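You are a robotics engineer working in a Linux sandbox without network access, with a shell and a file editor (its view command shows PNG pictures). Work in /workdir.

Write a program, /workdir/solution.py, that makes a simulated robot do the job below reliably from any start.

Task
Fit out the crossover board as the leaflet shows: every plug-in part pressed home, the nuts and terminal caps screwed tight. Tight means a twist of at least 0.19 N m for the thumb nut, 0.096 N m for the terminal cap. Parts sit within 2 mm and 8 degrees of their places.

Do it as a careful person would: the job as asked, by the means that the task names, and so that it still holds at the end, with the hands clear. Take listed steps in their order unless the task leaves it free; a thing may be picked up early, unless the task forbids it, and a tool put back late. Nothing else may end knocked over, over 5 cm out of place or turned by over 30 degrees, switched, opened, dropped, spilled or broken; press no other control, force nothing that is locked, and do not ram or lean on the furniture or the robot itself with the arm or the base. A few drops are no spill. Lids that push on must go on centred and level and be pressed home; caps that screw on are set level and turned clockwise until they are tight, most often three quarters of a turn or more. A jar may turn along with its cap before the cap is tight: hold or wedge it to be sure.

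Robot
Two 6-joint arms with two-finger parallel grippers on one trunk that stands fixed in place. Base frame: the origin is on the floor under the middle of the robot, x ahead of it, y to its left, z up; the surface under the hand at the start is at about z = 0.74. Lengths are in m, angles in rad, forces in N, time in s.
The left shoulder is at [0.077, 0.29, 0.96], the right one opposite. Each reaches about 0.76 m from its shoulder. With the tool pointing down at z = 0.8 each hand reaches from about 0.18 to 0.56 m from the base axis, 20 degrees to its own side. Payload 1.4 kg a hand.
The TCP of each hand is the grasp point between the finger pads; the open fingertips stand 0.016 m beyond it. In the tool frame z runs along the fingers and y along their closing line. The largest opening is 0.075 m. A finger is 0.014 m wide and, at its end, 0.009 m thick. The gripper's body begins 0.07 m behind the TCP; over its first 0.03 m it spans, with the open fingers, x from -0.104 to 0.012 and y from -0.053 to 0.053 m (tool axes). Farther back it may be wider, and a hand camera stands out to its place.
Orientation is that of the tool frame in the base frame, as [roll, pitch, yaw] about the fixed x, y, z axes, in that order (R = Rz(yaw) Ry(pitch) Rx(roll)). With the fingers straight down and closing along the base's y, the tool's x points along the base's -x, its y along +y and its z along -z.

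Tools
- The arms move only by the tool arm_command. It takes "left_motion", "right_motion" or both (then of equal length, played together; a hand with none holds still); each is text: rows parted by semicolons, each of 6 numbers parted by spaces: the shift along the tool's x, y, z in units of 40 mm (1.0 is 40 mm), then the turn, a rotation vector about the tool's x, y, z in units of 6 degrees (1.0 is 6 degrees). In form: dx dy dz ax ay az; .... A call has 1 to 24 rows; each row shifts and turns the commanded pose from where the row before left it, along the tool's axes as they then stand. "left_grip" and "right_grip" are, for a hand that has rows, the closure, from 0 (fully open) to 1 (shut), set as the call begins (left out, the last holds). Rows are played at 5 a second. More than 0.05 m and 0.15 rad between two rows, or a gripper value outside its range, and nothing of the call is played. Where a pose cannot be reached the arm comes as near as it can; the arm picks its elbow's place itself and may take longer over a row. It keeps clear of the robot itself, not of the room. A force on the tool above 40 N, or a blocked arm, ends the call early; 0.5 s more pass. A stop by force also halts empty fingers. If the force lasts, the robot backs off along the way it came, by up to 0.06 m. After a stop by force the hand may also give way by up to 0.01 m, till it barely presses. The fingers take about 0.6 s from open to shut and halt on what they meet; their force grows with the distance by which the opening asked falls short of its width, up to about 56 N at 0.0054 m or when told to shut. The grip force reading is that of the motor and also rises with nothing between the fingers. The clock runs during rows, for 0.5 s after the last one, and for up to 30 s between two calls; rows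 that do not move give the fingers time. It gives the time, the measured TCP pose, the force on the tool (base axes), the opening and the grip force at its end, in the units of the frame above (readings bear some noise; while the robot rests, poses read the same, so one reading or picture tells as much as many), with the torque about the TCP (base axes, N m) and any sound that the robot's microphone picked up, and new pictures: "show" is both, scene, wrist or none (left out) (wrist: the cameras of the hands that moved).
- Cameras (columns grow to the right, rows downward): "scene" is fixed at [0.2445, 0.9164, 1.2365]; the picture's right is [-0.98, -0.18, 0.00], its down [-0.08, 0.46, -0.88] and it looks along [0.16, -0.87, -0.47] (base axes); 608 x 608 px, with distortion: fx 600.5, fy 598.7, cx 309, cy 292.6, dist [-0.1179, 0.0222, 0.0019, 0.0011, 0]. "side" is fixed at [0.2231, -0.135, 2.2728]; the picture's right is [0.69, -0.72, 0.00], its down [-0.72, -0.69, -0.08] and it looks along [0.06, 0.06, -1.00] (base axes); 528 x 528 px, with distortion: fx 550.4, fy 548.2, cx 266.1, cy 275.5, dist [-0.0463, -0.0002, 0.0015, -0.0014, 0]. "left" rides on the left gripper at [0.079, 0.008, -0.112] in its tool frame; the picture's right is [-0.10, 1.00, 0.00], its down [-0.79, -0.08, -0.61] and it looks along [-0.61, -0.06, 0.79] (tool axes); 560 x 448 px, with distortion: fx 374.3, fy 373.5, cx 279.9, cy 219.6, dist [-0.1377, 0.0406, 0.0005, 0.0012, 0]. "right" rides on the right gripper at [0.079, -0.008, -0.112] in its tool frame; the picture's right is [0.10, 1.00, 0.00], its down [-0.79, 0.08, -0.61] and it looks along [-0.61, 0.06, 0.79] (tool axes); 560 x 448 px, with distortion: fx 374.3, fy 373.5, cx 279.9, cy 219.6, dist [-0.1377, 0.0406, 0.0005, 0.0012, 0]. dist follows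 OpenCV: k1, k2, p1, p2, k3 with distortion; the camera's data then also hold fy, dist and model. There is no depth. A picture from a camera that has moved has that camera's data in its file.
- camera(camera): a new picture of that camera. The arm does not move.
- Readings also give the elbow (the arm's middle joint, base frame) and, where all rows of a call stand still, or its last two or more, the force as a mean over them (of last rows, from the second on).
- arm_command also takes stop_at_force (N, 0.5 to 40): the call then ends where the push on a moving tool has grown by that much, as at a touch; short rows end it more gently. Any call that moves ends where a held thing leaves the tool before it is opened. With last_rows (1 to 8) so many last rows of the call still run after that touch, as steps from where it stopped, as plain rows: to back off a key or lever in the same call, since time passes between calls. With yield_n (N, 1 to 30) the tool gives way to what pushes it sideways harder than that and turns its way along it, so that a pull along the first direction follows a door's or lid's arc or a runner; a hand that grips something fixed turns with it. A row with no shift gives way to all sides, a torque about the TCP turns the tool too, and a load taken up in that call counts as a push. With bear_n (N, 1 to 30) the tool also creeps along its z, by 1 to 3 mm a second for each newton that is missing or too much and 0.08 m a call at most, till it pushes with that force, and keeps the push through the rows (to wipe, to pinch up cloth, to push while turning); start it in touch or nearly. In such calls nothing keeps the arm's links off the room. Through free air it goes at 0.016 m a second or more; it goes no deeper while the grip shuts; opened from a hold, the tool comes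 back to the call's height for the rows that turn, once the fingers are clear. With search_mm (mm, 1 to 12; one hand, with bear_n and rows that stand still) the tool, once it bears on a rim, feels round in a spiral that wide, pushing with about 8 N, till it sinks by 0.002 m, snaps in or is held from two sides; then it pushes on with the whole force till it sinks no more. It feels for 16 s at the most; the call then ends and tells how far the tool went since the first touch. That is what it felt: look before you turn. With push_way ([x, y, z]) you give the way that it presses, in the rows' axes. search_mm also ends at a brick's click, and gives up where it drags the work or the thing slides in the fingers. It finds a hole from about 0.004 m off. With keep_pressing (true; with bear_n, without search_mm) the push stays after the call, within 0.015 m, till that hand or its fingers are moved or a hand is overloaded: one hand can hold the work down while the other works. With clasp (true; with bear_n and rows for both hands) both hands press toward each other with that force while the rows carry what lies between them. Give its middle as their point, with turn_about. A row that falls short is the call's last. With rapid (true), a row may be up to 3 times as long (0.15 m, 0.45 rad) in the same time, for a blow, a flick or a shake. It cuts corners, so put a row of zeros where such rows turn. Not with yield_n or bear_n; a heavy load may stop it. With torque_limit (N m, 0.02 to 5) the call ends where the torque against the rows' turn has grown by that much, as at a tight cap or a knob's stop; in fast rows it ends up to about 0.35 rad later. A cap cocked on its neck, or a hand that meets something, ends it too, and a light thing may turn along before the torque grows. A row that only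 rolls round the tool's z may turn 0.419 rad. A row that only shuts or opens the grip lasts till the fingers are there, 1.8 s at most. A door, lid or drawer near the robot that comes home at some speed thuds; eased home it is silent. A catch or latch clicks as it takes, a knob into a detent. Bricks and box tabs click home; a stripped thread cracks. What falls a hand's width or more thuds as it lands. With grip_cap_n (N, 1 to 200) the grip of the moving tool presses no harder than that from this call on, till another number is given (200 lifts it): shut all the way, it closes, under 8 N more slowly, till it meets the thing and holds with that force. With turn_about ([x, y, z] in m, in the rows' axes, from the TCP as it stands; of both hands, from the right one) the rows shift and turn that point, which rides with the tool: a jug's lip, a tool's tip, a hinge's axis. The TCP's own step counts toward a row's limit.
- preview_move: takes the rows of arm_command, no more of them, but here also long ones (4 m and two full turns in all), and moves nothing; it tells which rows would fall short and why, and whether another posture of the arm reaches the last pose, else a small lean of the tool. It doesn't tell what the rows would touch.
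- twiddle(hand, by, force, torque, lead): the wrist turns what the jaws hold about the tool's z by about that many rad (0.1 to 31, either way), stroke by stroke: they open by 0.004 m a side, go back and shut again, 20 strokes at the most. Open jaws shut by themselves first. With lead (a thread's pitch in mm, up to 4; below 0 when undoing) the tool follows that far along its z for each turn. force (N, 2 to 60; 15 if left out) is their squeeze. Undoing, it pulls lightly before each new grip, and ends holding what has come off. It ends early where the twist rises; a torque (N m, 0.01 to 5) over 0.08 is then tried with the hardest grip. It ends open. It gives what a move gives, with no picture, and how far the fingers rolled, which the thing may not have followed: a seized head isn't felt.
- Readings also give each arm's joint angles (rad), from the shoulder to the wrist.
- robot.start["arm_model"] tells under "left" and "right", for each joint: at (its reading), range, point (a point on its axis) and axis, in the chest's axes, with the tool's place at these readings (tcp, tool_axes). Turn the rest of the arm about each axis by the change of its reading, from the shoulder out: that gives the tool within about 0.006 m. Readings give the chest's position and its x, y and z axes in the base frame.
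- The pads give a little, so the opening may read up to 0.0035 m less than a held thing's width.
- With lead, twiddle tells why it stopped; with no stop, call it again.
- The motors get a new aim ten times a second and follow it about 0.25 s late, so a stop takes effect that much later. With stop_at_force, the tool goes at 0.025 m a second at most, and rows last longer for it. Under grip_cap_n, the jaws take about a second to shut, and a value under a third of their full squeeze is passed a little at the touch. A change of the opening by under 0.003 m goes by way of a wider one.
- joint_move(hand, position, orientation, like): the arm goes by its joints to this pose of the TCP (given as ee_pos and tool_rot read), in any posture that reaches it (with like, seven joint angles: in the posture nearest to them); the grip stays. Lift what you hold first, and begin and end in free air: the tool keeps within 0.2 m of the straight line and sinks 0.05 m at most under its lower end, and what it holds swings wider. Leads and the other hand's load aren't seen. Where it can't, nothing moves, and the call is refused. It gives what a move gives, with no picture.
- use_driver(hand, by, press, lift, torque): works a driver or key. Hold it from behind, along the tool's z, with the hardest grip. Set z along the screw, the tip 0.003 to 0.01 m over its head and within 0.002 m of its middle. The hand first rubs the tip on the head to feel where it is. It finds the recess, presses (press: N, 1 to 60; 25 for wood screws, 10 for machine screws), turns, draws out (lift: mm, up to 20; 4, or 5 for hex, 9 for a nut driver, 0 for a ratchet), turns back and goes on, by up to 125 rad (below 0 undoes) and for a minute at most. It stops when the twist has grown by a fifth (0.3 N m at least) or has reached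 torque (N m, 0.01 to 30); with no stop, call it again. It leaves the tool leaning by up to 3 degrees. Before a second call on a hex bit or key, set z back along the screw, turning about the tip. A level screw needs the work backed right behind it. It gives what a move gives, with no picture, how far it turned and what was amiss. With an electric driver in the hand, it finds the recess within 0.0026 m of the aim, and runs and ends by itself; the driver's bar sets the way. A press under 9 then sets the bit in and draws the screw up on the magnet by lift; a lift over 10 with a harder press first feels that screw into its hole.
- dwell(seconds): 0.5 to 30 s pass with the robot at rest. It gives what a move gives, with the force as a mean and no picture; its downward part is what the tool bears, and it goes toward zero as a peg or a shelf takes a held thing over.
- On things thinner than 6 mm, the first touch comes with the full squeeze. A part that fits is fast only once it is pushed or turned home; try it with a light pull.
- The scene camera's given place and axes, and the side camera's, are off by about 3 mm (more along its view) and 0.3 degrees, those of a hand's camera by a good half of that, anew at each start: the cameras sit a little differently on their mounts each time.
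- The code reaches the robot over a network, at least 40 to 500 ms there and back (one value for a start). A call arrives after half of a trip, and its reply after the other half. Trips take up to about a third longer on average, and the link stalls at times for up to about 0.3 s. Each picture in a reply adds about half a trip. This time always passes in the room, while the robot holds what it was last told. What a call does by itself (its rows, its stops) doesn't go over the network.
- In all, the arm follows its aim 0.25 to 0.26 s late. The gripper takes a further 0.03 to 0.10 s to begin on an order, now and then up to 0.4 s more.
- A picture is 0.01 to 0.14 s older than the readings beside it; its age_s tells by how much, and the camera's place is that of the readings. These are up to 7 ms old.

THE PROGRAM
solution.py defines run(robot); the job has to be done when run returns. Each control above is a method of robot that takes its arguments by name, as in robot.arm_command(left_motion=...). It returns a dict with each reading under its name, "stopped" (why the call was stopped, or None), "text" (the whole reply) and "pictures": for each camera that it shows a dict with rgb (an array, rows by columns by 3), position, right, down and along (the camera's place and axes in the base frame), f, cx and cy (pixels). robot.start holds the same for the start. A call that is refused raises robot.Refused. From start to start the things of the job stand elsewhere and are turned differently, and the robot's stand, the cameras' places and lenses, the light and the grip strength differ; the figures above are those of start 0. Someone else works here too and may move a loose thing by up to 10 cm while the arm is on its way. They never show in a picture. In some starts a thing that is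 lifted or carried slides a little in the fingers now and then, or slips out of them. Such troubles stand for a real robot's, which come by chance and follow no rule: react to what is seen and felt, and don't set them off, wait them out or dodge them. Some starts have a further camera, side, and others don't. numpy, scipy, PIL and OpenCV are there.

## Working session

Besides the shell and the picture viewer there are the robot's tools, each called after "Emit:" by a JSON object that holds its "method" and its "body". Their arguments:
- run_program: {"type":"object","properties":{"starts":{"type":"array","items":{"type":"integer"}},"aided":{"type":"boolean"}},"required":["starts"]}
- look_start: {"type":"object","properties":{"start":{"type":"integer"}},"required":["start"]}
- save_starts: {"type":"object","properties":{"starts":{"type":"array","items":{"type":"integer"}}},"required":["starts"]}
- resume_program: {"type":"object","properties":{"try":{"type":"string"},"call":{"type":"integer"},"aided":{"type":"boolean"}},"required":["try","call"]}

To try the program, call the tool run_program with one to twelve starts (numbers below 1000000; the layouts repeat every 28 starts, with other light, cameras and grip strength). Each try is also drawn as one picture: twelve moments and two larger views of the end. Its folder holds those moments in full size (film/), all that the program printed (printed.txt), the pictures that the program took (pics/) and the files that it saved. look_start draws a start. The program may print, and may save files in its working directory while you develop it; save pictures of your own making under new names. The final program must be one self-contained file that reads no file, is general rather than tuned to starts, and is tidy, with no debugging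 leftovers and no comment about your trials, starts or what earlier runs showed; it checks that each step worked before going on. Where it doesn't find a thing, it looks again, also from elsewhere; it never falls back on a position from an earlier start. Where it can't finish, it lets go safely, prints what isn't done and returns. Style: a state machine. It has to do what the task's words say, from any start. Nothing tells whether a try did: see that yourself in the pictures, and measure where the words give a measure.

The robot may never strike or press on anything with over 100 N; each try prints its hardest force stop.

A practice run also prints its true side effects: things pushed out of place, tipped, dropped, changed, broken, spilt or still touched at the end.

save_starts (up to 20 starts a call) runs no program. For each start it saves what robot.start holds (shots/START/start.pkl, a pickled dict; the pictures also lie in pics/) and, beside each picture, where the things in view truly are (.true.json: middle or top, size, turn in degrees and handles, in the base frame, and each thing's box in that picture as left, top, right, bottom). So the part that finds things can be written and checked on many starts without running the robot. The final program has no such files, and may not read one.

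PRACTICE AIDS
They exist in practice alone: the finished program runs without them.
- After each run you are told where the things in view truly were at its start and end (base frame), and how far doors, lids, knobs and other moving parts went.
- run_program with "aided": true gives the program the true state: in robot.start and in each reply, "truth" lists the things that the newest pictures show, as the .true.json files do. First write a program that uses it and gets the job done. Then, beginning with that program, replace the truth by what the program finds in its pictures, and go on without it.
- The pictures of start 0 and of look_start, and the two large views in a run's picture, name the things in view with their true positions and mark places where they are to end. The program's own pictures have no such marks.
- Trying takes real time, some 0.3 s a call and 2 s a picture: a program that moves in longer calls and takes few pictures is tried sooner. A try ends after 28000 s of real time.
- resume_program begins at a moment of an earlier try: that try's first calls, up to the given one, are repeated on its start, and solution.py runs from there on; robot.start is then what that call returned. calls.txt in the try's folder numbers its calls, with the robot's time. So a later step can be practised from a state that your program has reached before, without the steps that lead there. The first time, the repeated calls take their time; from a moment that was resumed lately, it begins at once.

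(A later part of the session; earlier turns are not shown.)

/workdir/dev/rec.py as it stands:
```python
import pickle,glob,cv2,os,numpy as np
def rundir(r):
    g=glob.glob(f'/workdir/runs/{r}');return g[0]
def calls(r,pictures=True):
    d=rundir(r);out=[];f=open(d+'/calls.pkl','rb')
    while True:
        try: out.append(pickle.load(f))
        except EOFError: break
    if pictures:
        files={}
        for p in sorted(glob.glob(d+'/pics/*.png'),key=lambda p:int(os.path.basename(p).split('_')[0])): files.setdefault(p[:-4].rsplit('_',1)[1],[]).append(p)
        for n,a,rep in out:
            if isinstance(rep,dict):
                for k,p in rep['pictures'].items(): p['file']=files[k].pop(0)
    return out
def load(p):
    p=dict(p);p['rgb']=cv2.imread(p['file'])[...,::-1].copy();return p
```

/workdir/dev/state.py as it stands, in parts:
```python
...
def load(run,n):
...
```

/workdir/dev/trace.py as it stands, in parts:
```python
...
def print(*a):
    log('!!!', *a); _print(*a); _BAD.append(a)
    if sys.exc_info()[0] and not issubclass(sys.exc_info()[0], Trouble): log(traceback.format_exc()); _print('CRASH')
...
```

```bash
cd /workdir && sed -n 2315,2356p solution.py; sed -n 2600,2712p solution.py; sed -n 2920,2990p solution.py
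```

```text
    def filled(self, place):
        return next((part for part in self.parts if part.place is place), None)

    def look_closely(self, point, count, views=()):
        """The views, and count more of a point from other sides."""
        arm, views = self.nearer_arm(point), list(views)
        for _ in range(count):
            views += [self.look_from(arm, joints) for joints in self.viewpoints(arm, point, apart_from=views)]
        return views

    def is_seated(self, part, views):
        """Whether the views bear out that a part is where it was put."""
        kind, solids = part.kind, BOARD + self.things(part)
        pose, support, _ = fit_part(kind, views, part.pose, spread_along(np.eye(4), [1, 1, 3], [1, 1, 2]), solids)
        off = (pose - part.pose)[:3, 3]
        coloured = kind.colour not in HUES or support > 0.75 or likeness(kind, pose, views, solids) > 0.15
        return support > 0.45 and norm(off[:2]) < 2 and abs(off[2]) < 2.5 and coloured

    def confirm(self, part, views):
        """Whether a part is where it was put, as the views or else fresh ones show."""
        return self.is_seated(part, views) or self.is_seated(part, self.look_closely(part.pose[:3, 3], 3))

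    def inspect(self, part):
        """Look at a loose part from close by, and tell whether it is there."""
        views, there = [], False
        for count in (2, 1):
            views = self.look_closely(part.pose[:3, 3], count, views)
            there = bool(views) and self.measure(part, views, count == 1)
            propped = gaps(place_balls(part.pose, part_balls(part.kind)), BOARD + RAILS + self.things(part)) < 3
            if there and not (part.rough or propped):
                break
        for other in self.parts:
            if there and other.rough and norm(other.pose[:3, 3] - part.pose[:3, 3]) < 70:
                self.measure(other, views, True)
        return there


# ------------------------------------------------------------------ handling

FULL_GRIP, GENTLE_GRIP = 200, 20



# ------------------------------------------------------------------- fitting

LIGHT_GRIP = 10


def chance_to_enter(kind, guesses, spots, blur):
    """The chance that a part goes in at each of the spots, if the right one is each of the guesses (x, y and turn)."""
    off = np.abs(guesses - spots[..., None, :])
    miss = np.hypot(off[..., 0] + off[..., 2] * kind.pitch / 2, off[..., 1])
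    return 0.45 - 0.45 * np.tanh((miss - (1.1 if kind.pitch else 1.5 if kind.torque else 2.2)) / blur)


class Fitter(Handler):
    """Plugs parts in, sets them on their studs and screws them down."""

    @staticmethod
    def offset(arm, pose):
        """Where the part in the hand is from a pose: x, y and turn, and its height."""
        off = untwist(inv(pose) @ arm.pose @ arm.load.in_hand)
        return off[[0, 1, 5]], off[2]

    def touch_down(self, arm, pose, spot, top, bottom):
        """Lower the part at a spot near the pose, from the height top until it rests or reaches the height bottom."""
        part = arm.load
        heights = np.concatenate([[top] * 2, np.arange(top, bottom, -2.0), [bottom]])
        path = arm.solve(pose @ shift([[*spot[:2], z] for z in heights]) @ turn(2, spot[2]) @ inv(part.in_hand))
        aims = arm.aims(np.vstack([pace({arm: np.array([arm.joints, path[0]])}, 0.4)[arm], path]))
        strain = arm.strain(path[-1], part.in_hand[:3, 3], [0, 0, -1.5])
        self.play({arm: np.vstack([aims, aims[-1] + np.outer([0.5, 1], strain)])}, hold=2)

    @property
    def has_snapped(self):
        return self.sounds.count('snap') > self.sounds.count('pop')

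    def press_home(self, arm, pose):
        """Press a plug-in part that rests on its socket, and tell whether it has snapped in."""
        point, rest = arm.load.in_hand[:3, 3], self.offset(arm, pose)[1]
        for force in (17, 26):
            self.press(arm, point, [0, 0, -force])
            if self.has_snapped or self.offset(arm, pose)[1] > rest - 0.2 * force - 2:
                break
        self.press(arm, point, [0, 0, -1])
        return self.has_snapped

    def slip_over(self, arm, place, pose):
        """Let a coil slide down its stud, with a wiggle where it sticks; tell whether it has taken the stud."""
        (spot, height), wiggles = self.offset(arm, pose), [3 * EX, -3 * EX, 3 * EY, -3 * EY]
        while height > 2.5:
            self.touch_down(arm, pose, spot, height, max(height - 10, -1))
            before, (spot, height) = height, self.offset(arm, pose)
            if height > before - 2:
                if height > place.lift - 8 or not wiggles:
                    break
                spot += wiggles.pop()
        return height < 14

    def find_way_in(self, arm, place, pose):
        """Set the part down at the likeliest spots, one after the other, until it goes into its socket or onto its stud.

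        A nut or cap first feels the top of its stud, so that it shows when it sinks below that."""
        kind, lift, self.sounds = place.kind, place.lift, []
        turn_doubt = (2.5 if kind.round else 1.2) * DEG * bool(kind.pitch)
        guesses = np.clip(self.random.standard_t(4, (1500, 3)), -4, 4) * [1.1, 1.1, turn_doubt]
        weights, bias, spot = np.ones(len(guesses)), np.zeros(3), np.zeros(3)
        highest, bottom = lift - 2.5, lift - (2 if kind.pitch else 6)
        if kind.torque:
            self.touch_down(arm, pose, 5 * (inv(pose) @ arm.pose)[:3, 1] * [1, 1, 0], lift + 7, bottom - 1)
            highest = self.offset(arm, pose)[1]
            bottom = highest - 6
        for _ in range(10):
            self.touch_down(arm, pose, spot + bias, lift + 7, bottom)
            landed, height = self.offset(arm, pose)
            chances, highest = chance_to_enter(kind, guesses, landed, 0.5), max(highest, height)
            worth = chances @ weights > 0.2 * np.max(chance_to_enter(kind, guesses, guesses[:200], 1.0) @ weights)
            if kind.torque:
                if height + 2 < highest < lift + 5:
                    return
            elif not kind.pitch:
                if height < lift - 3 and self.slip_over(arm, place, pose):
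                    return
            elif arm.adrift or (height < highest - 3 and not self.has_snapped):
                break
            elif worth and self.press_home(arm, pose):
                return
            if worth or not kind.pitch:
                weights *= 1 - chances
            bias = np.clip(bias + 0.5 * (spot - landed), [-4, -4, -4 * DEG], [4, 4, 4 * DEG])
            spot = guesses[np.argmax(chance_to_enter(kind, guesses, guesses[:200], 1.0) @ weights)]
        arm.load.oriented = kind in COILS
        raise Trouble(f'the {kind.name} does not go in')

    def put_in(self, arm, place):
        """Take the part in the hand to its place; a nut or cap is given its first turn."""
        part, kind, before = arm.load, place.kind, arm.load.in_hand
        (cost,), (pose,), (span,) = self.fitting(arm, place, Grasps(kind, inv(before)[None]))
        if not np.isfinite(cost):
            raise Trouble(f'the {kind.name} cannot be fitted from this grasp')
        reply = self.go_alone(arm, arm.solve(shift([0, 0, place.lift + 15]) @ pose @ inv(before)))
        moved = self.check_hold(arm, self.look(arm, reply))
        if (moved and part.failures < 3) or not (part.steady or part.failures):
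            raise Trouble(f'the {kind.name} has moved in the fingers')
        arm.clear_opening = arm.opening
        self.find_way_in(arm, place, pose)
        if kind.torque:
            entered = shift([0, 0, self.offset(arm, pose)[1]]) @ pose
            self.swing(arm, entered, inv(part.in_hand), 0, -span, push=2, speed=1, torque_limit=0.1)
        self.press(arm, part.in_hand[:3, 3], [0, 0, 0])
        self.let_go(arm)
        part.pose, part.place, part.rough = shift([0, 0, kind.thread]) @ pose, place, False
        return self.look(arm, self.withdraw(arm, show='wrist'))

    def swing(self, arm, pose, grasp, start, end, push=0.0, wait=0, speed=1.8, **options):
        self.failures[self.place] += 1
        self.rig.lay_aside(self.rig.holder)
        return State.CHOOSE

    def fit(self):
        self.check(self.rig.put_in(self.rig.holder, self.place))
        if not self.place.kind.torque:
            self.done.add(self.place)
        return State.CHOOSE

    def tighten(self):
        self.part = part = self.rig.filled(self.place)
        if self.failures[self.place]:
            self.check(*self.rig.look_closely(part.pose[:3, 3], 2))
        self.check(self.rig.screw_down(part))
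        self.done.add(self.place)
        return State.CHOOSE

    def check(self, *views):
        if not self.rig.confirm(self.part, views):
            self.reopen(self.part)
            raise Trouble(f'the {self.part.kind.name} does not sit as it should')

    def recover(self):
        """Get the hands clear, and find out what they still hold."""
        rig = self.rig
        rig.get_clear()
        if not self.surveyed:
            return State.SURVEY if self.views else State.FIND_BOARD
        if not rig.holder:
            return State.CHOOSE if rig.last_seen is None else State.SEARCH
        return State.SET_DOWN if self.part.kind is not self.place.kind or self.part.failures % 4 == 0 else State.EXAMINE

    def review(self):
        """Look the board over, and give each place that is still open another chance."""
        rig, self.reviews = self.rig, self.reviews + 1
        if self.reviews > 2:
            return State.FINISH
        for y in (100, 0, -100):
            views = rig.look_closely(np.array([0, y, 15]), 2)
            for part in [part for part in rig.parts if part.place in self.done and abs(np.clip(part.place.y, -100, 100) - y) <= 50]:
                if not rig.confirm(part, views):
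                    print(f'REVIEW: the {part.kind.name} is not in its place')
                    self.reopen(part)
        self.failures.clear()
        return State.FINISH if self.done.issuperset(PLACES) else State.CHOOSE

    def reopen(self, part):
        self.done.discard(part.place)
        part.place, part.rough = None, True

    def finish(self):
        """Lay down what is still held, park the arms and tell what is not done."""
        rig = self.rig
        for _ in range(3):
            try:
                rig.get_clear()
                if rig.holder:
                    rig.lay_aside(rig.holder)
                rig.travel({arm: PARKED[arm.side] for arm in rig.arms})
                break
            except Exception as trouble:
                print(f'FINISH: {trouble}')
        for place in PLACES:
            if place not in self.done:
                print(f'Not done: the {place.kind.name} at x = {place.x} mm, y = {place.y} mm on the board')
        return State.END


def run(robot):
    Job(robot).run()
```

```bash
cd /workdir && sed -n 150,250p solution.py; sed -n 784,912p solution.py; cat dev/replay.py; cat dev/trace.py
```

```text
    shoulder = elbow + 7.8 * np.sin(q[..., 1])
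    return np.stack([0 * wrist, shoulder, elbow, wrist, 0.47 * np.sin(q[..., 4]) * np.cos(pitch), 0 * wrist], -1)


# ------------------------------------------------------------------ the kit
# Board frame: origin in the middle of the printed face, x towards the coils, y towards the rails.

TABLE = -16.0
TABLE_FRONT = -150.0
SOCKET_TOP = 9.0
PIN_LENGTH = 8.0


@dataclass(frozen=True)
class Kind:
    """A sort of part. Its frame lies in the middle of the body: z up when fitted, y along the pins' row.

    Pitch is the distance between its pins; a screwed part goes down by lead in a turn, and by thread in all."""
    name: str
    size: tuple
    colour: str
    pitch: float = 0.0
    round: bool = False
    torque: float = 0.0
    lead: float = 0.0
    thread: float = 0.0
    hub: float = 0.0
    weight: float = 0.0

    @property
    def half(self):
        return np.array(self.size) / 2

    @property
    def bevel(self):
        return 0.9 if self.pitch or self.torque else 0.3

    @property
    def flank(self):
        """From which height to which the part has its full width."""
        return self.hub - self.half[2], self.half[2]


LARGE_COIL = Kind('large coil', (56, 56, 26), 'black', round=True, weight=2.1)
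MEDIUM_COIL = Kind('medium coil', (44, 44, 22), 'white', round=True, weight=1.3)
SMALL_COIL = Kind('small coil', (34, 34, 18), 'green', round=True, weight=0.7)
NUT = Kind('thumb nut', (26, 26, 13), 'brass', round=True, torque=0.19, lead=0.8, thread=5, hub=4)
RED_CAP = Kind('red terminal cap', (21, 21, 20), 'red', round=True, torque=0.096, lead=1.1, thread=3.3)
BLACK_CAP = Kind('black terminal cap', (21, 21, 20), 'black', round=True, torque=0.096, lead=1.1, thread=3.3)
FILM = Kind('film capacitor', (16, 31, 25), 'red', 22.5)
BOX = Kind('box capacitor', (13, 26, 20), 'yellow', 15)
CAN = Kind('can capacitor', (22, 22, 32), 'blue', 10, round=True)
LINK = Kind('link plug', (12, 16, 22), 'purple', 8)
CEMENT = Kind('cement resistor', (12, 26, 26), 'white', 18)
POWER = Kind('power resistor', (12, 20, 30), 'green', 12.5)
FUSE = Kind('tweeter fuse', (10, 29, 20), 'orange', 20)
LOAD = Kind('load plug', (18, 36, 22), 'grey', 26)
COILS = (LARGE_COIL, MEDIUM_COIL, SMALL_COIL)

# The edges of turned parts: radius, height, and the slopes of the normals on both sides of the edge.
CAP_RINGS = [(10.9, -10, -90, 0), (11, 3, 0, 0), (10.4, 8.1, 0, 45), (9, 10, 45, 90), (3.4, 10, 90, 90), (2, 10, 90, 90),
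             (2.3, -10, -90, -90)]
RINGS = {CAN: [(9.6, -16, -90, -45), (11, -14.6, -45, 0), (11, 14.6, 0, 45), (8.5, 16.1, 90, 90)],
         NUT: [(13, -2.5, -90, 0), (13, 6.5, 0, 90), (3.2, 6.5, 90, 90), (7.7, -6.5, -90, -55), (4.2, -6.5, -90, -90)],
         RED_CAP: CAP_RINGS, BLACK_CAP: CAP_RINGS}


@dataclass(frozen=True)
class Place:
    """Where a part belongs: on a seat at (x, y, z), with the top of its stud or socket at mouth."""
    kind: Kind
    x: float
    y: float
    z: float = SOCKET_TOP
    mouth: float = SOCKET_TOP

    @property
    def pose(self):
        return shift([self.x, self.y, self.z + self.kind.half[2]])

    @property
    def lift(self):
        """How far above its seat the part rests when it misses its stud or socket."""
        return self.mouth - self.z + PIN_LENGTH * bool(self.kind.pitch)


LEAFLET_STEPS = [
    [Place(LARGE_COIL, 55, 105, 0, 36), Place(MEDIUM_COIL, 55, 20, 0, 32), Place(SMALL_COIL, 55, -55, 0, 28)],
    [Place(NUT, 55, 105, 26, 36), Place(NUT, 55, 20, 22, 32), Place(NUT, 55, -55, 18, 28),
     Place(RED_CAP, 62, -124, 12, 21), Place(BLACK_CAP, 4, -124, 12, 21)],
    [Place(FILM, -10, 115), Place(FILM, -10, 15)],
    [Place(BOX, -10, 65), Place(CAN, -10, -35), Place(LINK, -10, -78)],
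    [Place(CEMENT, -62, 115), Place(POWER, -62, 65), Place(CEMENT, -62, 15)],
    [Place(FUSE, -62, -40), Place(LOAD, -62, -105)],
]
PLACES = [place for step in LEAFLET_STEPS for place in step]
KINDS = list(dict.fromkeys(place.kind for place in PLACES))
SOCKETS = [place for place in PLACES if place.kind.pitch]
RAIL_X, RAIL_Y, RAIL_WIDTH = (40.0, -50.0), (185.0, 435.0), 32.0


def match_edges(view, strokes, seen, radius):
    """For each stroke in sight: its index, a point on it, its normal, and the place and strength of the nearest edge."""
    index = np.flatnonzero(seen.sum(1) >= 3)
    uv = view.project(strokes[index])
    across = normals(uv)
    offsets = np.arange(-radius - 1.5, radius + 1.6, 0.5)
    p = profiles(view.light, uv, across, seen[index], offsets)
    offset, height = peaks(np.sqrt(norm(p[:, 4:] - p[:, :-4])), offsets[2:-2], 1 / (1 + 0.6 * (offsets[2:-2] / radius) ** 2))
    rows = np.arange(len(index))
    middle = np.round((seen[index] * np.arange(seen.shape[1])).sum(1) / seen[index].sum(1)).astype(int)
    return index, middle, across[rows, middle], (uv[rows, middle] * across[rows, middle]).sum(-1) + offset, height ** 2


def fit_edges(views, outline, first, spread, radii, growth=0.0, start=np.zeros(6)):
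    """Move a thing from the pose first until its outline lies on the views' edges.

    outline(view, pose) gives strokes in the thing's frame and which of their points are in sight; the rows of
    spread are the twists by which first may be off, start tells how much of each to begin with, and growth is the
    share by which the size may be off. Returns the pose, the share of the outline that found an edge, and the
    information matrix."""
    def placed(states):
        poses = first @ twist(states[..., :6] @ spread)
        poses[..., :3, :3] *= 1 + growth * states[..., 6:, None]
        return poses

    steps = np.vstack([np.zeros(7), 1e-3 * np.eye(7)])
    state, support, matrix = np.append(start, 0), 0.0, np.eye(7)
    for radius in radii:
        matches = []
        for view in views:
            strokes, seen = outline(view, first @ twist(state[:6] @ spread))
            if np.any(seen.sum(1) >= 3):
                index, middle, across, target, strength = match_edges(view, apply(placed(state), strokes), seen, radius)
                matches.append((view, strokes[index, middle], across, target, np.clip(strength / 0.05 - 0.3, 0, 1)))
        if not matches:
            return first, 0.0, np.linalg.inv(spread.T @ spread)
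        trust = np.concatenate([match[-1] for match in matches])
        for width in np.geomspace(radius / 1.5, max(radius / 5, 0.6), 3):
            poses = placed(state + steps)
            error = np.hstack([(view.project(apply(poses, points)) * across).sum(-1) - target
                               for view, points, across, target, _ in matches])
            J = (error[1:] - error[0]).T / 1e-3
            weight = trust / (1 + (error[0] / width) ** 2) ** 2 / 0.6 ** 2
            matrix = J.T @ (J * weight[:, None]) + np.eye(7)
            change = -np.linalg.solve(matrix, J.T @ (weight * error[0]) + state)
            state = state + change
        support = np.sum(trust / (1 + ((error[0] + J @ change) / 0.9) ** 2)) / (len(trust) + 2)
    return first @ twist(state[:6] @ spread), support, np.linalg.inv(spread) @ matrix[:6, :6] @ np.linalg.inv(spread).T


def fit_seat(view, side, opening):
    """The pose of a hand's camera in the tool frame and its information, from the open fingers in its picture."""
    strokes = apply(inv(MOUNT[side]), hand_outline(side, opening))
    seen = np.ones(strokes.shape[:2], bool)
    fits = [fit_edges([view], lambda *_: (strokes, seen), view.pose @ shift([0, *step]), np.diag(SEAT_SPREAD),
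                      (12, 8, 5, 3, 2)) for step in ((0, 0), (2, -2.5), (-2, 2.5))]
    pose, support, information = max(fits, key=lambda fit: fit[1])
    return MOUNT[side] @ inv(pose) @ view.pose, support, information


@lru_cache(None)
def body_edges(kind):
    """Strokes along a part's edges, with the normals of the two faces that meet there."""
    half, edges = kind.half, []
    if kind.round:
        for radius, z, *slopes in RINGS.get(kind, [(half[0], -half[2], -90, 0), (half[0], half[2], 0, 90)]):
            edges += [(arc, *(np.cos(slope * DEG) * unit(arc * [1, 1, 0]) + np.sin(slope * DEG) * EZ for slope in slopes))
                      for arc in arcs([0, 0, z], radius, 12 if radius > 5 else 6)]
    else:
        for axis, b, c in np.array([(EX, EY, EZ), (EY, EZ, EX), (EZ, EX, EY)]):
            for m, n in ((b, c), (b, -c), (-b, c), (-b, -c)):
                for end in (-1, 1):
                    line = stroke(m + n + 0.08 * end * axis, m + n + 0.82 * end * axis) * half
                    edges.append((line, m + 0 * line, n + 0 * line))
    return [np.array(column) for column in zip(*edges)]


def part_outline(kind, eye):
    """Strokes along the edges of a part, and which of their points face the eye; eyes may be stacked."""
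    strokes, m, n = body_edges(kind)
    way = unit(eye[..., None, None, :] - strokes)
    a, b = (way * m).sum(-1, keepdims=True), (way * n).sum(-1, keepdims=True)
    facing = np.maximum(a, b)[..., 0] > 0.04
    outward = unit(np.where(a * b < 0, np.abs(b) * m + np.abs(a) * n, m + n))
    strokes = strokes + kind.bevel * (outward - m - n) * ((m * n).sum(-1, keepdims=True) < 0.5)
    if kind.round and kind.half[2] > 8:
        radius, distance = kind.half[0], np.hypot(eye[..., 0], eye[..., 1])[..., None]
        angle = np.arctan2(eye[..., 1], eye[..., 0])[..., None] + np.arccos(radius / np.maximum(distance, radius)) * [1, 1, -1, -1]
        heights = np.outer([1, -1, 1, -1], np.linspace(0.08, 0.82, 6)) * kind.half[2]
        flanks = np.stack(np.broadcast_arrays(radius * np.cos(angle)[..., None], radius * np.sin(angle)[..., None], heights), -1)
        strokes = np.concatenate([strokes, flanks], -3)
        facing = np.concatenate([facing, np.broadcast_to((distance > 2 * radius)[..., None], flanks.shape[:-1])], -2)
    return strokes, facing


def outline_in_sight(kind, view, pose, solids):
    strokes, seen = part_outline(kind, apply(inv(pose), view.eye))
    points = apply(pose, strokes)
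    uv = view.project(points)
    seen = seen & (norm(uv[:, 0] - uv[:, -1]) > 3)[:, None]
    seen[seen] = view.in_sight(points[seen], solids)
    return strokes, seen


def share_in_sight(kind, view, pose, solids):
    strokes, facing = part_outline(kind, apply(inv(pose), view.eye))
    return view.in_sight(apply(pose, strokes)[facing], solids).mean()


def fit_part(kind, views, first, spread, solids=(), radii=(5, 3, 2), start=np.zeros(6)):
    return fit_edges(views, lambda view, pose: outline_in_sight(kind, view, pose, solids), first, spread, radii, 0.025, start)


def refit(kind, view, pose, spread, solids=()):
    """Fit a part to one view, and its support; the poorer that is, the more often the fit begins anew from farther off."""
    def merit(fit):
        off = np.linalg.solve(spread.T, untwist(inv(pose) @ fit[0]))
        return fit[1] - 0.025 * min(norm(off), 5)

    best = fit_part(kind, [view], pose, spread, solids, (8, 5, 3, 2))
    for k, start in enumerate(np.random.default_rng(0).normal(0, 1, (24, 6))):
        if best[1] > 0.82 - 0.015 * k:
            break
        fit = fit_part(kind, [view], pose, spread, solids, (8, 5, 3, 2)[k % 2:], start * (0.6 + 0.1 * k))
        best = max(best, fit, key=merit)
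    return best[:2]


def pin_strokes(kind):
import sys,os,importlib.util,tempfile
sys.path.insert(0,'/workdir/dev')
from rec import calls,load
import numpy as np
class Done(BaseException): pass
class Replay:
    class Refused(Exception): pass
    def __init__(s,run,upto=None):
        s.C=calls(run);s.n=0;s.upto=upto or len(s.C)-1;s.start=s.full(0)
    def full(s,n):
        r=dict(s.C[n][2]);r['pictures']={k:load(p) for k,p in r['pictures'].items()};return r
    def __getattr__(s,name):
        def call(**a):
            if s.n>=s.upto: raise Done()
            s.n+=1
            if s.C[s.n][0]!=name: print('DIVERGED at',s.n,s.C[s.n][0],name);raise Done()
            if isinstance(s.C[s.n][2],str): raise s.Refused(s.C[s.n][2])
            return s.full(s.n)
        return call
def module(path):
    spec=importlib.util.spec_from_file_location('sol',path);S=importlib.util.module_from_spec(spec);sys.modules['sol']=S;spec.loader.exec_module(S);return S
def replay(run,upto=None,path=None,prepare=None):
    """Returns the module, the rig, and the views (call number, side, view)."""
    d=f'/workdir/runs/{run}';S=module(path or d+'/solution.py');R=Replay(run,upto);rigs=[];views=[]
    init,view=S.Rig.__init__,S.Rig.view
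    def init2(self,*a): rigs.append(self);init(self,*a)
    def view2(self,arm,p): v=view(self,arm,p);v.file=p['file'];views.append((R.n,arm.side,v));return v
    S.Rig.__init__,S.Rig.view=init2,view2
    if prepare: prepare(S,R)
    here=os.getcwd();os.makedirs('/tmp/replay',exist_ok=True);os.chdir('/tmp/replay')
    try: S.run(R)
    except Done: pass
    os.chdir(here);return S,rigs[0],views
def _wrap(cls, name, after=None, before=None):
    old = getattr(cls, name)
    def new(self, *a, **k):
        note = before(self, *a, **k) if before else None
        out = old(self, *a, **k)
        if after: after(self, out, note, *a, **k)
        return out
    setattr(cls, name, new)
def _at(m): return f'#{m.robot.count}'
def _r(x, n=1): return np.round(np.array(x, float), n).tolist()
def _step(j, state):
    log(f'{_at(j.rig)} t{getattr(j.rig, "clock", 0):.0f} cpu{time.process_time():.0f} {state.name}', j.place.kind.name if j.place and state.name in ('LOCATE', 'TIGHTEN', 'SEARCH') else '') if state.name != 'CHOOSE' else 0
_wrap(Job, 'step', before=_step)
def _call(m, out, note, *a, **k):
    m.clock = out['clock']; m.reply = out
    x = [l.strip() for l in out['text'].splitlines() if 'heard' in l or 'out of reach' in l]
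    if x or (out['stopped'] and 'torque grew' not in out['stopped']): log('   ', _at(m), x, out['stopped'] or '')
_wrap(Rig, 'call', _call)
_wrap(Looker, 'take_stock', lambda m, o, n, area, v: log('    stock', len(v), [(p.kind.name[:6], _r(p.pose[:2, 3], 0), _r(p.score)) for p in m.loose() if np.all((p.pose[:2, 3] > area[0]) & (p.pose[:2, 3] < area[1]))]))
_wrap(Looker, 'measure', lambda m, o, n, p, v, l: log('    measure', p.kind.name, len(v), o, _r(p.pose[:3, 3]), 'up', _r(p.pose[2, :3], 2), 'score', _r(p.score - 1, 2), 'rough' * bool(p.rough), 'oriented' * bool(p.oriented)))
_refit, _RIG, _FITS = refit, [], open('fits.pkl', 'wb')
_wrap(Rig, '__init__', lambda m, *a: _RIG.append(m))
def refit(kind, view, pose, spread, solids=()):
    o = _refit(kind, view, pose, spread, solids); m = _RIG[0]; arm = m.holder
    log('    refit', _at(m), _r(o[1], 2), _r(show(inv(pose) @ o[0])))
    base = m.calibration.arms['base']
    T = sorted([t for t in m.robot.last.get('truth') or [] if t['name'] == kind.name], key=lambda t: norm(apply(base, 1000 * np.array(t['centre'])) - pose[:3, 3]))
    pickle.dump(dict(n=m.robot.count, kind=kind.name, seq=getattr(view, 'seq', None), lens=dict(f=view.focal[0], fy=view.focal[1], cx=view.centre[0], cy=view.centre[1], dist=view.dist), view=view.pose, free=np.packbits(view.free), hands=[(h.pose, h.opening) for h in view.hands], prior=pose, spread=spread, post=o[0], support=o[1], tool=arm and arm.pose, own=bool(arm) and norm(view.eye - (arm.pose @ arm.mount)[:3, 3]) < 3, truth=T[0] if T else None, base=base, solids=[(s.pose, s.half, s.round) for s in solids]), _FITS); _FITS.flush()
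    return o
_roll = roll_evidence
def roll_evidence(view, pose, rolls):
    o = _roll(view, pose, rolls)
    log('      roll', None if o is None else (_r(o.max(), 2), np.argmax(o) / 2, _true(_RIG[0], CAN, pose @ rolls[np.argmax(o)])))
    return o
_wrap(Handler, 'pick_up', before=lambda m, arm, p, g: log('    pick', arm.side, 'closing', _r(g[:3, 1], 2), 'z', _r(g[:3, 2], 2), 'at', _r(g[:3, 3]), 'down', _r((p.pose @ g)[2, 2], 2)))
_wrap(Handler, 'take', lambda m, o, n, arm, p, w, *a: log('    took', _at(m), arm.side, _r(w), _r(arm.opening)))
_wrap(Handler, 'hand_over', before=lambda m, arm, g: log('    pass', 'closing', _r(g[:3, 1], 2), 'z', _r(g[:3, 2], 2), 'at', _r(g[:3, 3])))
_wrap(Handler, 'examine', lambda m, o, n, arm: log('    examined', _r(show(inv(n) @ arm.load.in_hand))), lambda m, arm: arm.load.in_hand)
_wrap(Handler, 'lay_aside', lambda m, o, n, *a: log('    laid', _r(n.pose[:3, 3])), lambda m, arm: arm.load)
def _settle(m, o, n, arm, pose):
    if norm(o) > 1.5: log('    settle', _at(m), _r(o))
_wrap(Rig, 'settle', _settle)
def _true(m, kind, pose):
    T = m.robot.last.get('truth') or []
    base = m.calibration.arms['base']
    middle = apply(pose, np.array([0, 0, -4.0 * bool(kind.pitch)]))
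    T = [(apply(base, 1000 * np.array(t['centre'])) - middle, t) for t in T if t['name'] == kind.name]
    if not T: return ''
    d, t = min(T, key=lambda e: norm(e[0]))
    yaw = wrap(t['yaw'] + np.arctan2(base[1, 0], base[0, 0]) / DEG - np.arctan2(pose[1, 1], pose[0, 1]) / DEG, 180)
    return f"TRUE {_r(d)} yaw {yaw:.0f} tilt {t['tilt']} vs {np.arccos(np.clip(pose[2, 2], -1, 1)) / DEG:.0f}"
def _td(m, o, n, arm, pose, spot, *a):
    off, z = m.offset(arm, pose); log('    touch', _at(m), 'aim', _r(spot * [1, 1, 57.3]), 'got', _r(off * [1, 1, 57.3]), 'z', _r(z), _true(m, arm.load.kind, arm.pose @ arm.load.in_hand))
_fp, _LAST = fit_part, [0]
def fit_part(*a, **k):
    o = _fp(*a, **k)
    if 'radii' in k: _LAST[0] = o[1]
    return o
def _ch(m, o, n, arm, view, *a, **k):
    log('      hold', _r(_LAST[0], 2), 'MOVED' * bool(o), 'UNSTEADY' * (not arm.load.steady), _r(show(arm.load.in_hand @ inv(n) if 0 else inv(n) @ arm.load.in_hand)), _true(m, arm.load.kind, arm.pose @ arm.load.in_hand))
_wrap(Handler, 'check_hold', _ch, lambda m, arm, *a, **k: arm.load.in_hand.copy())
_te = top_evidence
def top_evidence(kind, views, poses, solids=()):
    o = _te(kind, views, poses, solids)
    if kind is not CAN and (len(views) == 1 or kind.torque) and _RIG[0].robot.count > 1 and sys._getframe(2).f_code.co_name != 'sight': log('      top', _r(o))
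    return o
def _vw(m, o, n, arm, picture): o.seq = picture.get('seq')
_wrap(Rig, 'view', _vw)
_wrap(Rig, 'anchor', before=lambda m, arm: arm.adrift and log('    anchor', _at(m), arm.side, _r(arm.slack * 1e3, 0)))
def _rp(m, o, n, paths, *a, **k):
    for arm, path in paths.items():
        miss = norm((forward(arm.joints) - forward(path[-1]))[:3, 3])
        if miss > 6: log('    short', _at(m), arm.side, _r(miss), _r(arm.slack * 1e3, 0))
_wrap(Mover, 'run_paths', _rp)
_wrap(Fitter, 'touch_down', _td)
def _ph(m, o, n, arm, pose):
    off, z = m.offset(arm, pose); log('      press', o, _r(off * [1, 1, 57.3]), 'z', _r(z), _true(m, arm.load.kind, arm.pose @ arm.load.in_hand))
_wrap(Fitter, 'press_home', _ph)
def _lg(m, arm):
    pl = min(PLACES, key=lambda p: norm(p.pose[:3, 3] - (arm.pose @ arm.load.in_hand)[:3, 3]))
    log('    release', arm.side, 'off', _r((arm.pose @ arm.load.in_hand)[:3, 3] - pl.pose[:3, 3]), 'tool x', _r(arm.pose[:3, 0], 2), 'z', _r(arm.pose[:3, 2], 2))
_wrap(Handler, 'let_go', before=_lg)
def _sw(m, o, n, arm, pose, grasp, a, b, **k):
    if o['stopped'] or (b < a and (k.get('push') or k.get('speed'))): log('    swing', _at(m), arm.side, _r((a - b) / DEG), 'got', _r(m.swung(arm, pose, grasp) / DEG), 'z', _r(pose[2, 3]), 'tilt', _r(grasp[2, 2], 2), 'op', _r(arm.opening), 'stopped' * bool(o['stopped']))
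_wrap(Fitter, 'swing', _sw)
def _wr(m, o, n, arm, pose, grasp, span, torque): log('      wrench', _at(m), o, _r(torque, 2))
_wrap(Fitter, 'wrench', _wr)
def _seen(m, o, n, part, views):
    solids = BOARD + m.things(part)
    pose, s, _ = fit_part(part.kind, views, part.pose, spread_along(np.eye(4), [1, 1, 3], [1, 1, 2]), solids)
    log('    seen', part.kind.name[:6], o, len(views), _r(s, 2), _r(likeness(part.kind, pose, views, solids), 2), _r(pose[:3, 3] - part.pose[:3, 3]), 'h', _r(part.pose[2, 3] - part.place.pose[2, 3]), _true(m, part.kind, part.pose))
_wrap(Looker, 'is_seated', _seen)
def _hover(m, o, n, arm, view, solids): m.learned = o
_wrap(Rig, 'learn', _hover)
_wrap(Fitter, 'find_way_in', before=lambda m, arm, place, pose: log('    hover', arm.side, 'learned', m.learned, 'trim', _r(show(arm.trim)), 'tool z', _r(arm.pose[:3, 2], 2)))
def show(T): v = untwist(T); return np.r_[v[:3], v[3:] / DEG]
_print = print
_BAD = []
def print(*a):
    log('!!!', *a); _print(*a); _BAD.append(a)
    if sys.exc_info()[0] and not issubclass(sys.exc_info()[0], Trouble): log(traceback.format_exc()); _print('CRASH')
_jstep = Job.step
def _limited(j, state):
    if (len(_BAD) > 11 or j.rig.robot.count > 1400) and state is not State.FINISH:
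        log('ABORT'); _print('ABORT'); return State.END
    return _jstep(j, state)
Job.step = _limited
def run(robot):
    job = Job(Recorder(robot))
    try: job.run()
    except Exception: log(traceback.format_exc()); _print('CRASH')
    import resource; log('end', job.rig.robot.count, job.rig.clock, time.process_time(), resource.getrusage(resource.RUSAGE_SELF).ru_maxrss // 1024, 'MB')
```

```bash
cd /workdir && head -5 runs/046_start181/calls.txt | cut -c1-300; wc runs/046_start181/calls.txt; cat dev/mont.py; cat dev/rec.py; cat runs/046_start181/pics/003_left.json | head -c 900; ls runs/046_start181/pics | grep png | tr '\n' ' ' | sed 's/.png//g; s/_left/L/g; s/_right/R/g'
```

```text
1 0.2 s camera
2 2.4 s arm_command
3 2.5 s camera
4 5.4 s arm_command
5 8.1 s arm_command
 1015  4060 24468 runs/046_start181/calls.txt
import sys,cv2,numpy as np
def mont(files,out,cols=3,scale=1.0,crop=None):
    ims=[]
    for f in files:
        im=cv2.imread(f) if isinstance(f,str) else f
        if crop: im=im[crop[1]:crop[3],crop[0]:crop[2]]
        if scale!=1: im=cv2.resize(im,None,fx=scale,fy=scale,interpolation=cv2.INTER_CUBIC if scale>1 else cv2.INTER_AREA)
        im=im.copy()
        if isinstance(f,str): cv2.putText(im,f.split('/')[-1][:-4],(3,14),0,0.5,(0,255,255),1)
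        ims.append(im)
    h=max(i.shape[0] for i in ims);w=max(i.shape[1] for i in ims)
    rows=(len(ims)+cols-1)//cols
    o=np.zeros((rows*h,min(cols,len(ims))*w,3),np.uint8)
    for k,i in enumerate(ims): o[k//cols*h:k//cols*h+i.shape[0],k%cols*w:k%cols*w+i.shape[1]]=i
    cv2.imwrite(out,o)
if __name__=='__main__':
    import argparse
    a=argparse.ArgumentParser();a.add_argument('f',nargs='+');a.add_argument('-c',type=int,default=3);a.add_argument('-s',type=float,default=1);a.add_argument('-o',default='/workdir/dev/t.png');a.add_argument('--crop',type=int,nargs=4)
    a=a.parse_args();mont(a.f,a.o,a.c,a.s,a.crop)
import pickle,glob,cv2,os,numpy as np
def rundir(r):
    g=glob.glob(f'/workdir/runs/{r}');return g[0]
def calls(r,pictures=True):
    d=rundir(r);out=[];f=open(d+'/calls.pkl','rb')
    while True:
        try: out.append(pickle.load(f))
        except EOFError: break
    if pictures:
        files={}
        for p in sorted(glob.glob(d+'/pics/*.png'),key=lambda p:int(os.path.basename(p).split('_')[0])): files.setdefault(p[:-4].rsplit('_',1)[1],[]).append(p)
        for n,a,rep in out:
            if isinstance(rep,dict):
                for k,p in rep['pictures'].items(): p['file']=files[k].pop(0)
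    return out
def load(p):
    p=dict(p);p['rgb']=cv2.imread(p['file'])[...,::-1].copy();return p
{"position": [0.2482, 0.1023, 1.0455], "right": [0.2542, 0.9566, -0.1428], "down": [0.727, -0.0915, 0.6805], "along": [0.6378, -0.2768, -0.7187], "f": 374.3, "cx": 279.9, "cy": 219.6, "fy": 373.5, "dist": [-0.1377, 0.0406, 0.0005, 0.0012, 0], "model": "radial", "age_s": 0.098}000L 000R 000_scene 000_side 001_scene 003L 004L 006L 007L 008L 010L 014R 015R 016R 018R 019R 021R 024L 026L 027L 029L 030L 032L 033L 035L 036L 040R 044L 045L 048R 049R 051R 052R 054R 055R 056R 059R 060R 061R 064L 065L 067L 069R 070R 072R 073R 075R 078R 079R 080R 094R 1004L 1006L 1006R 100R 1013L 1013R 1017R 101R 1023R 1025L 1026L 1027L 102R 1038L 1040L 1040R 1041L 1045R 1046L 104R 1059L 1059R 105R 1062R 1064L 1064R 1065R 1067R 106R 1073R 1076L 1077L 1079L 107R 1080L 1083R 1084R 108R 110R 112R 124R 128R 135R 136R 138R 140R 141R 155R 159R 164R 165R 167R 169R 170R 178R 180R 187R 188R 189R 192L 202L 204L 213L 217L 267L 270R 271R 272R 280R 283R 291R 294L 352L 355R 356R 357R 366R 370R 377R 380R 424R 426R 427R 428R 439R 442R 452R 455R 478R 480R 481R 482R 484R 491R 494R 502R 505R 525R 528L 529L 530L 538L 541L 541R 553L 553R 557R 563R 565L 566L 567L 576L 578L 578R 590L 590R 593R 599R 602L 603L 604L 605L 614L 616L 621L 622L 623L 629L 632L 632R 643L 643R 646R 652R 654L 655L 656L 658L 668L 670L 675L 676L 677L 687L 689L 689R 690L 693R 694L 698R 699L 708L 708R 711L 711R 712R 713L 713R 714R 716R 722R 724R 726R 729L 730L 736L 737L 737R 738L 741L 741R 742L 743L 743R 744L 747L 755R 756R 758L 767L 770L 770R 785L 786R 787L 791R 792L 801L 801R 804R 810R 812L 813L 815L 816L 822L 823L 823R 824L 827L 827R 829L 831R 832L 841L 841R 843L 843R 844R 845L 845R 846R 848R 850L 850R 851R 857L 858L 859L 860L 862R 864L 865L 866L 869R 874R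 878L 878R 889L 889R 892L 892R 902L 902R 906R 912R 914L 915L 916L 918L 927L 930L 930R 931L 932L 932R 941L 941R 944R 954R 957L 958L 959L 966L 968L 968R 983L 983R 986R 992R 994L 995L 996L 
```

```bash
cd /workdir/runs/046_start181/pics && python /workdir/dev/mont.py 602_left.png 605_left.png 616_left.png 623_left.png 629_left.png 632_left.png 643_left.png 646_right.png 652_right.png 654_left.png 658_left.png 668_left.png 670_left.png 675_left.png 677_left.png 687_left.png 689_left.png 689_right.png 693_right.png 698_right.png -c 5 -s 0.5
```

```text
(no output)
```

View /workdir/dev/t.png

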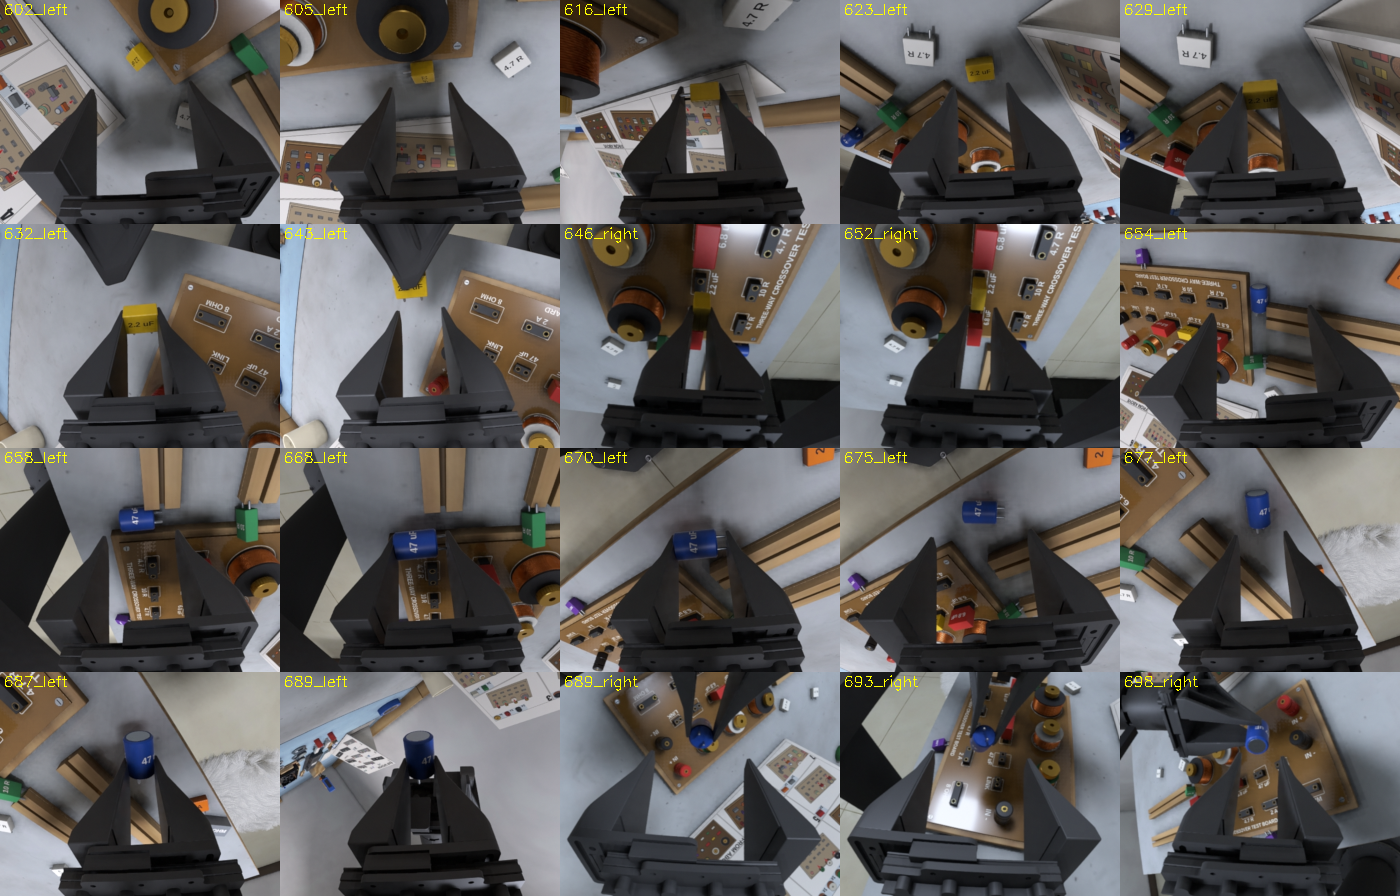

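```bash
cd /workdir && cat > dev/t160.py <<'E'
import sys,glob,os,json,cv2,numpy as np
sys.path.insert(0,'dev')
d=sys.argv[1];P=np.array(eval(sys.argv[2]));lo=int(sys.argv[3]);hi=int(sys.argv[4]) if len(sys.argv)>4 else 9999
ims=[]
for p in sorted(glob.glob(f'runs/{d}/pics/*.png'),key=lambda p:int(os.path.basename(p).split('_')[0])):
    n=int(os.path.basename(p).split('_')[0])
    if not lo<=n<=hi or not('left' in p or 'right' in p): continue
    c=json.load(open(p[:-3]+'json'));v=P-np.array(c['position'])
    x,y,z=[v@np.array(c[k]) for k in('right','down','along')]
    if z<0.03 or z>0.27: continue
    x/=z;y/=z;r=x*x+y*y;k=1+c['dist'][0]*r+c['dist'][1]*r*r
    u,w=c['cx']+c['f']*x*k,c['cy']+c['fy']*y*k
    if not(20<u<540 and 10<w<300): continue
    im=cv2.imread(p);h=0.06*374/z
    M=np.array([[80/h,0,80-80/h*u],[0,80/h,80-80/h*w]])
    o=cv2.warpAffine(im,M,(160,160),flags=cv2.INTER_CUBIC);o=(255*(o/255)**0.7).astype(np.uint8)
    cv2.putText(o,os.path.basename(p)[:-4],(2,12),0,0.45,(0,255,255),1);ims.append(o)
print(len(ims));ims=ims[:64]
ims+=[0*ims[0]]*(-len(ims)%8)
cv2.imwrite('dev/t.png',np.vstack([np.hstack(ims[i:i+8]) for i in range(0,len(ims),8)]))
E
python dev/t160.py 046_start181 "[0.39,0.085,0.775]" 650
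```

```text
37
```

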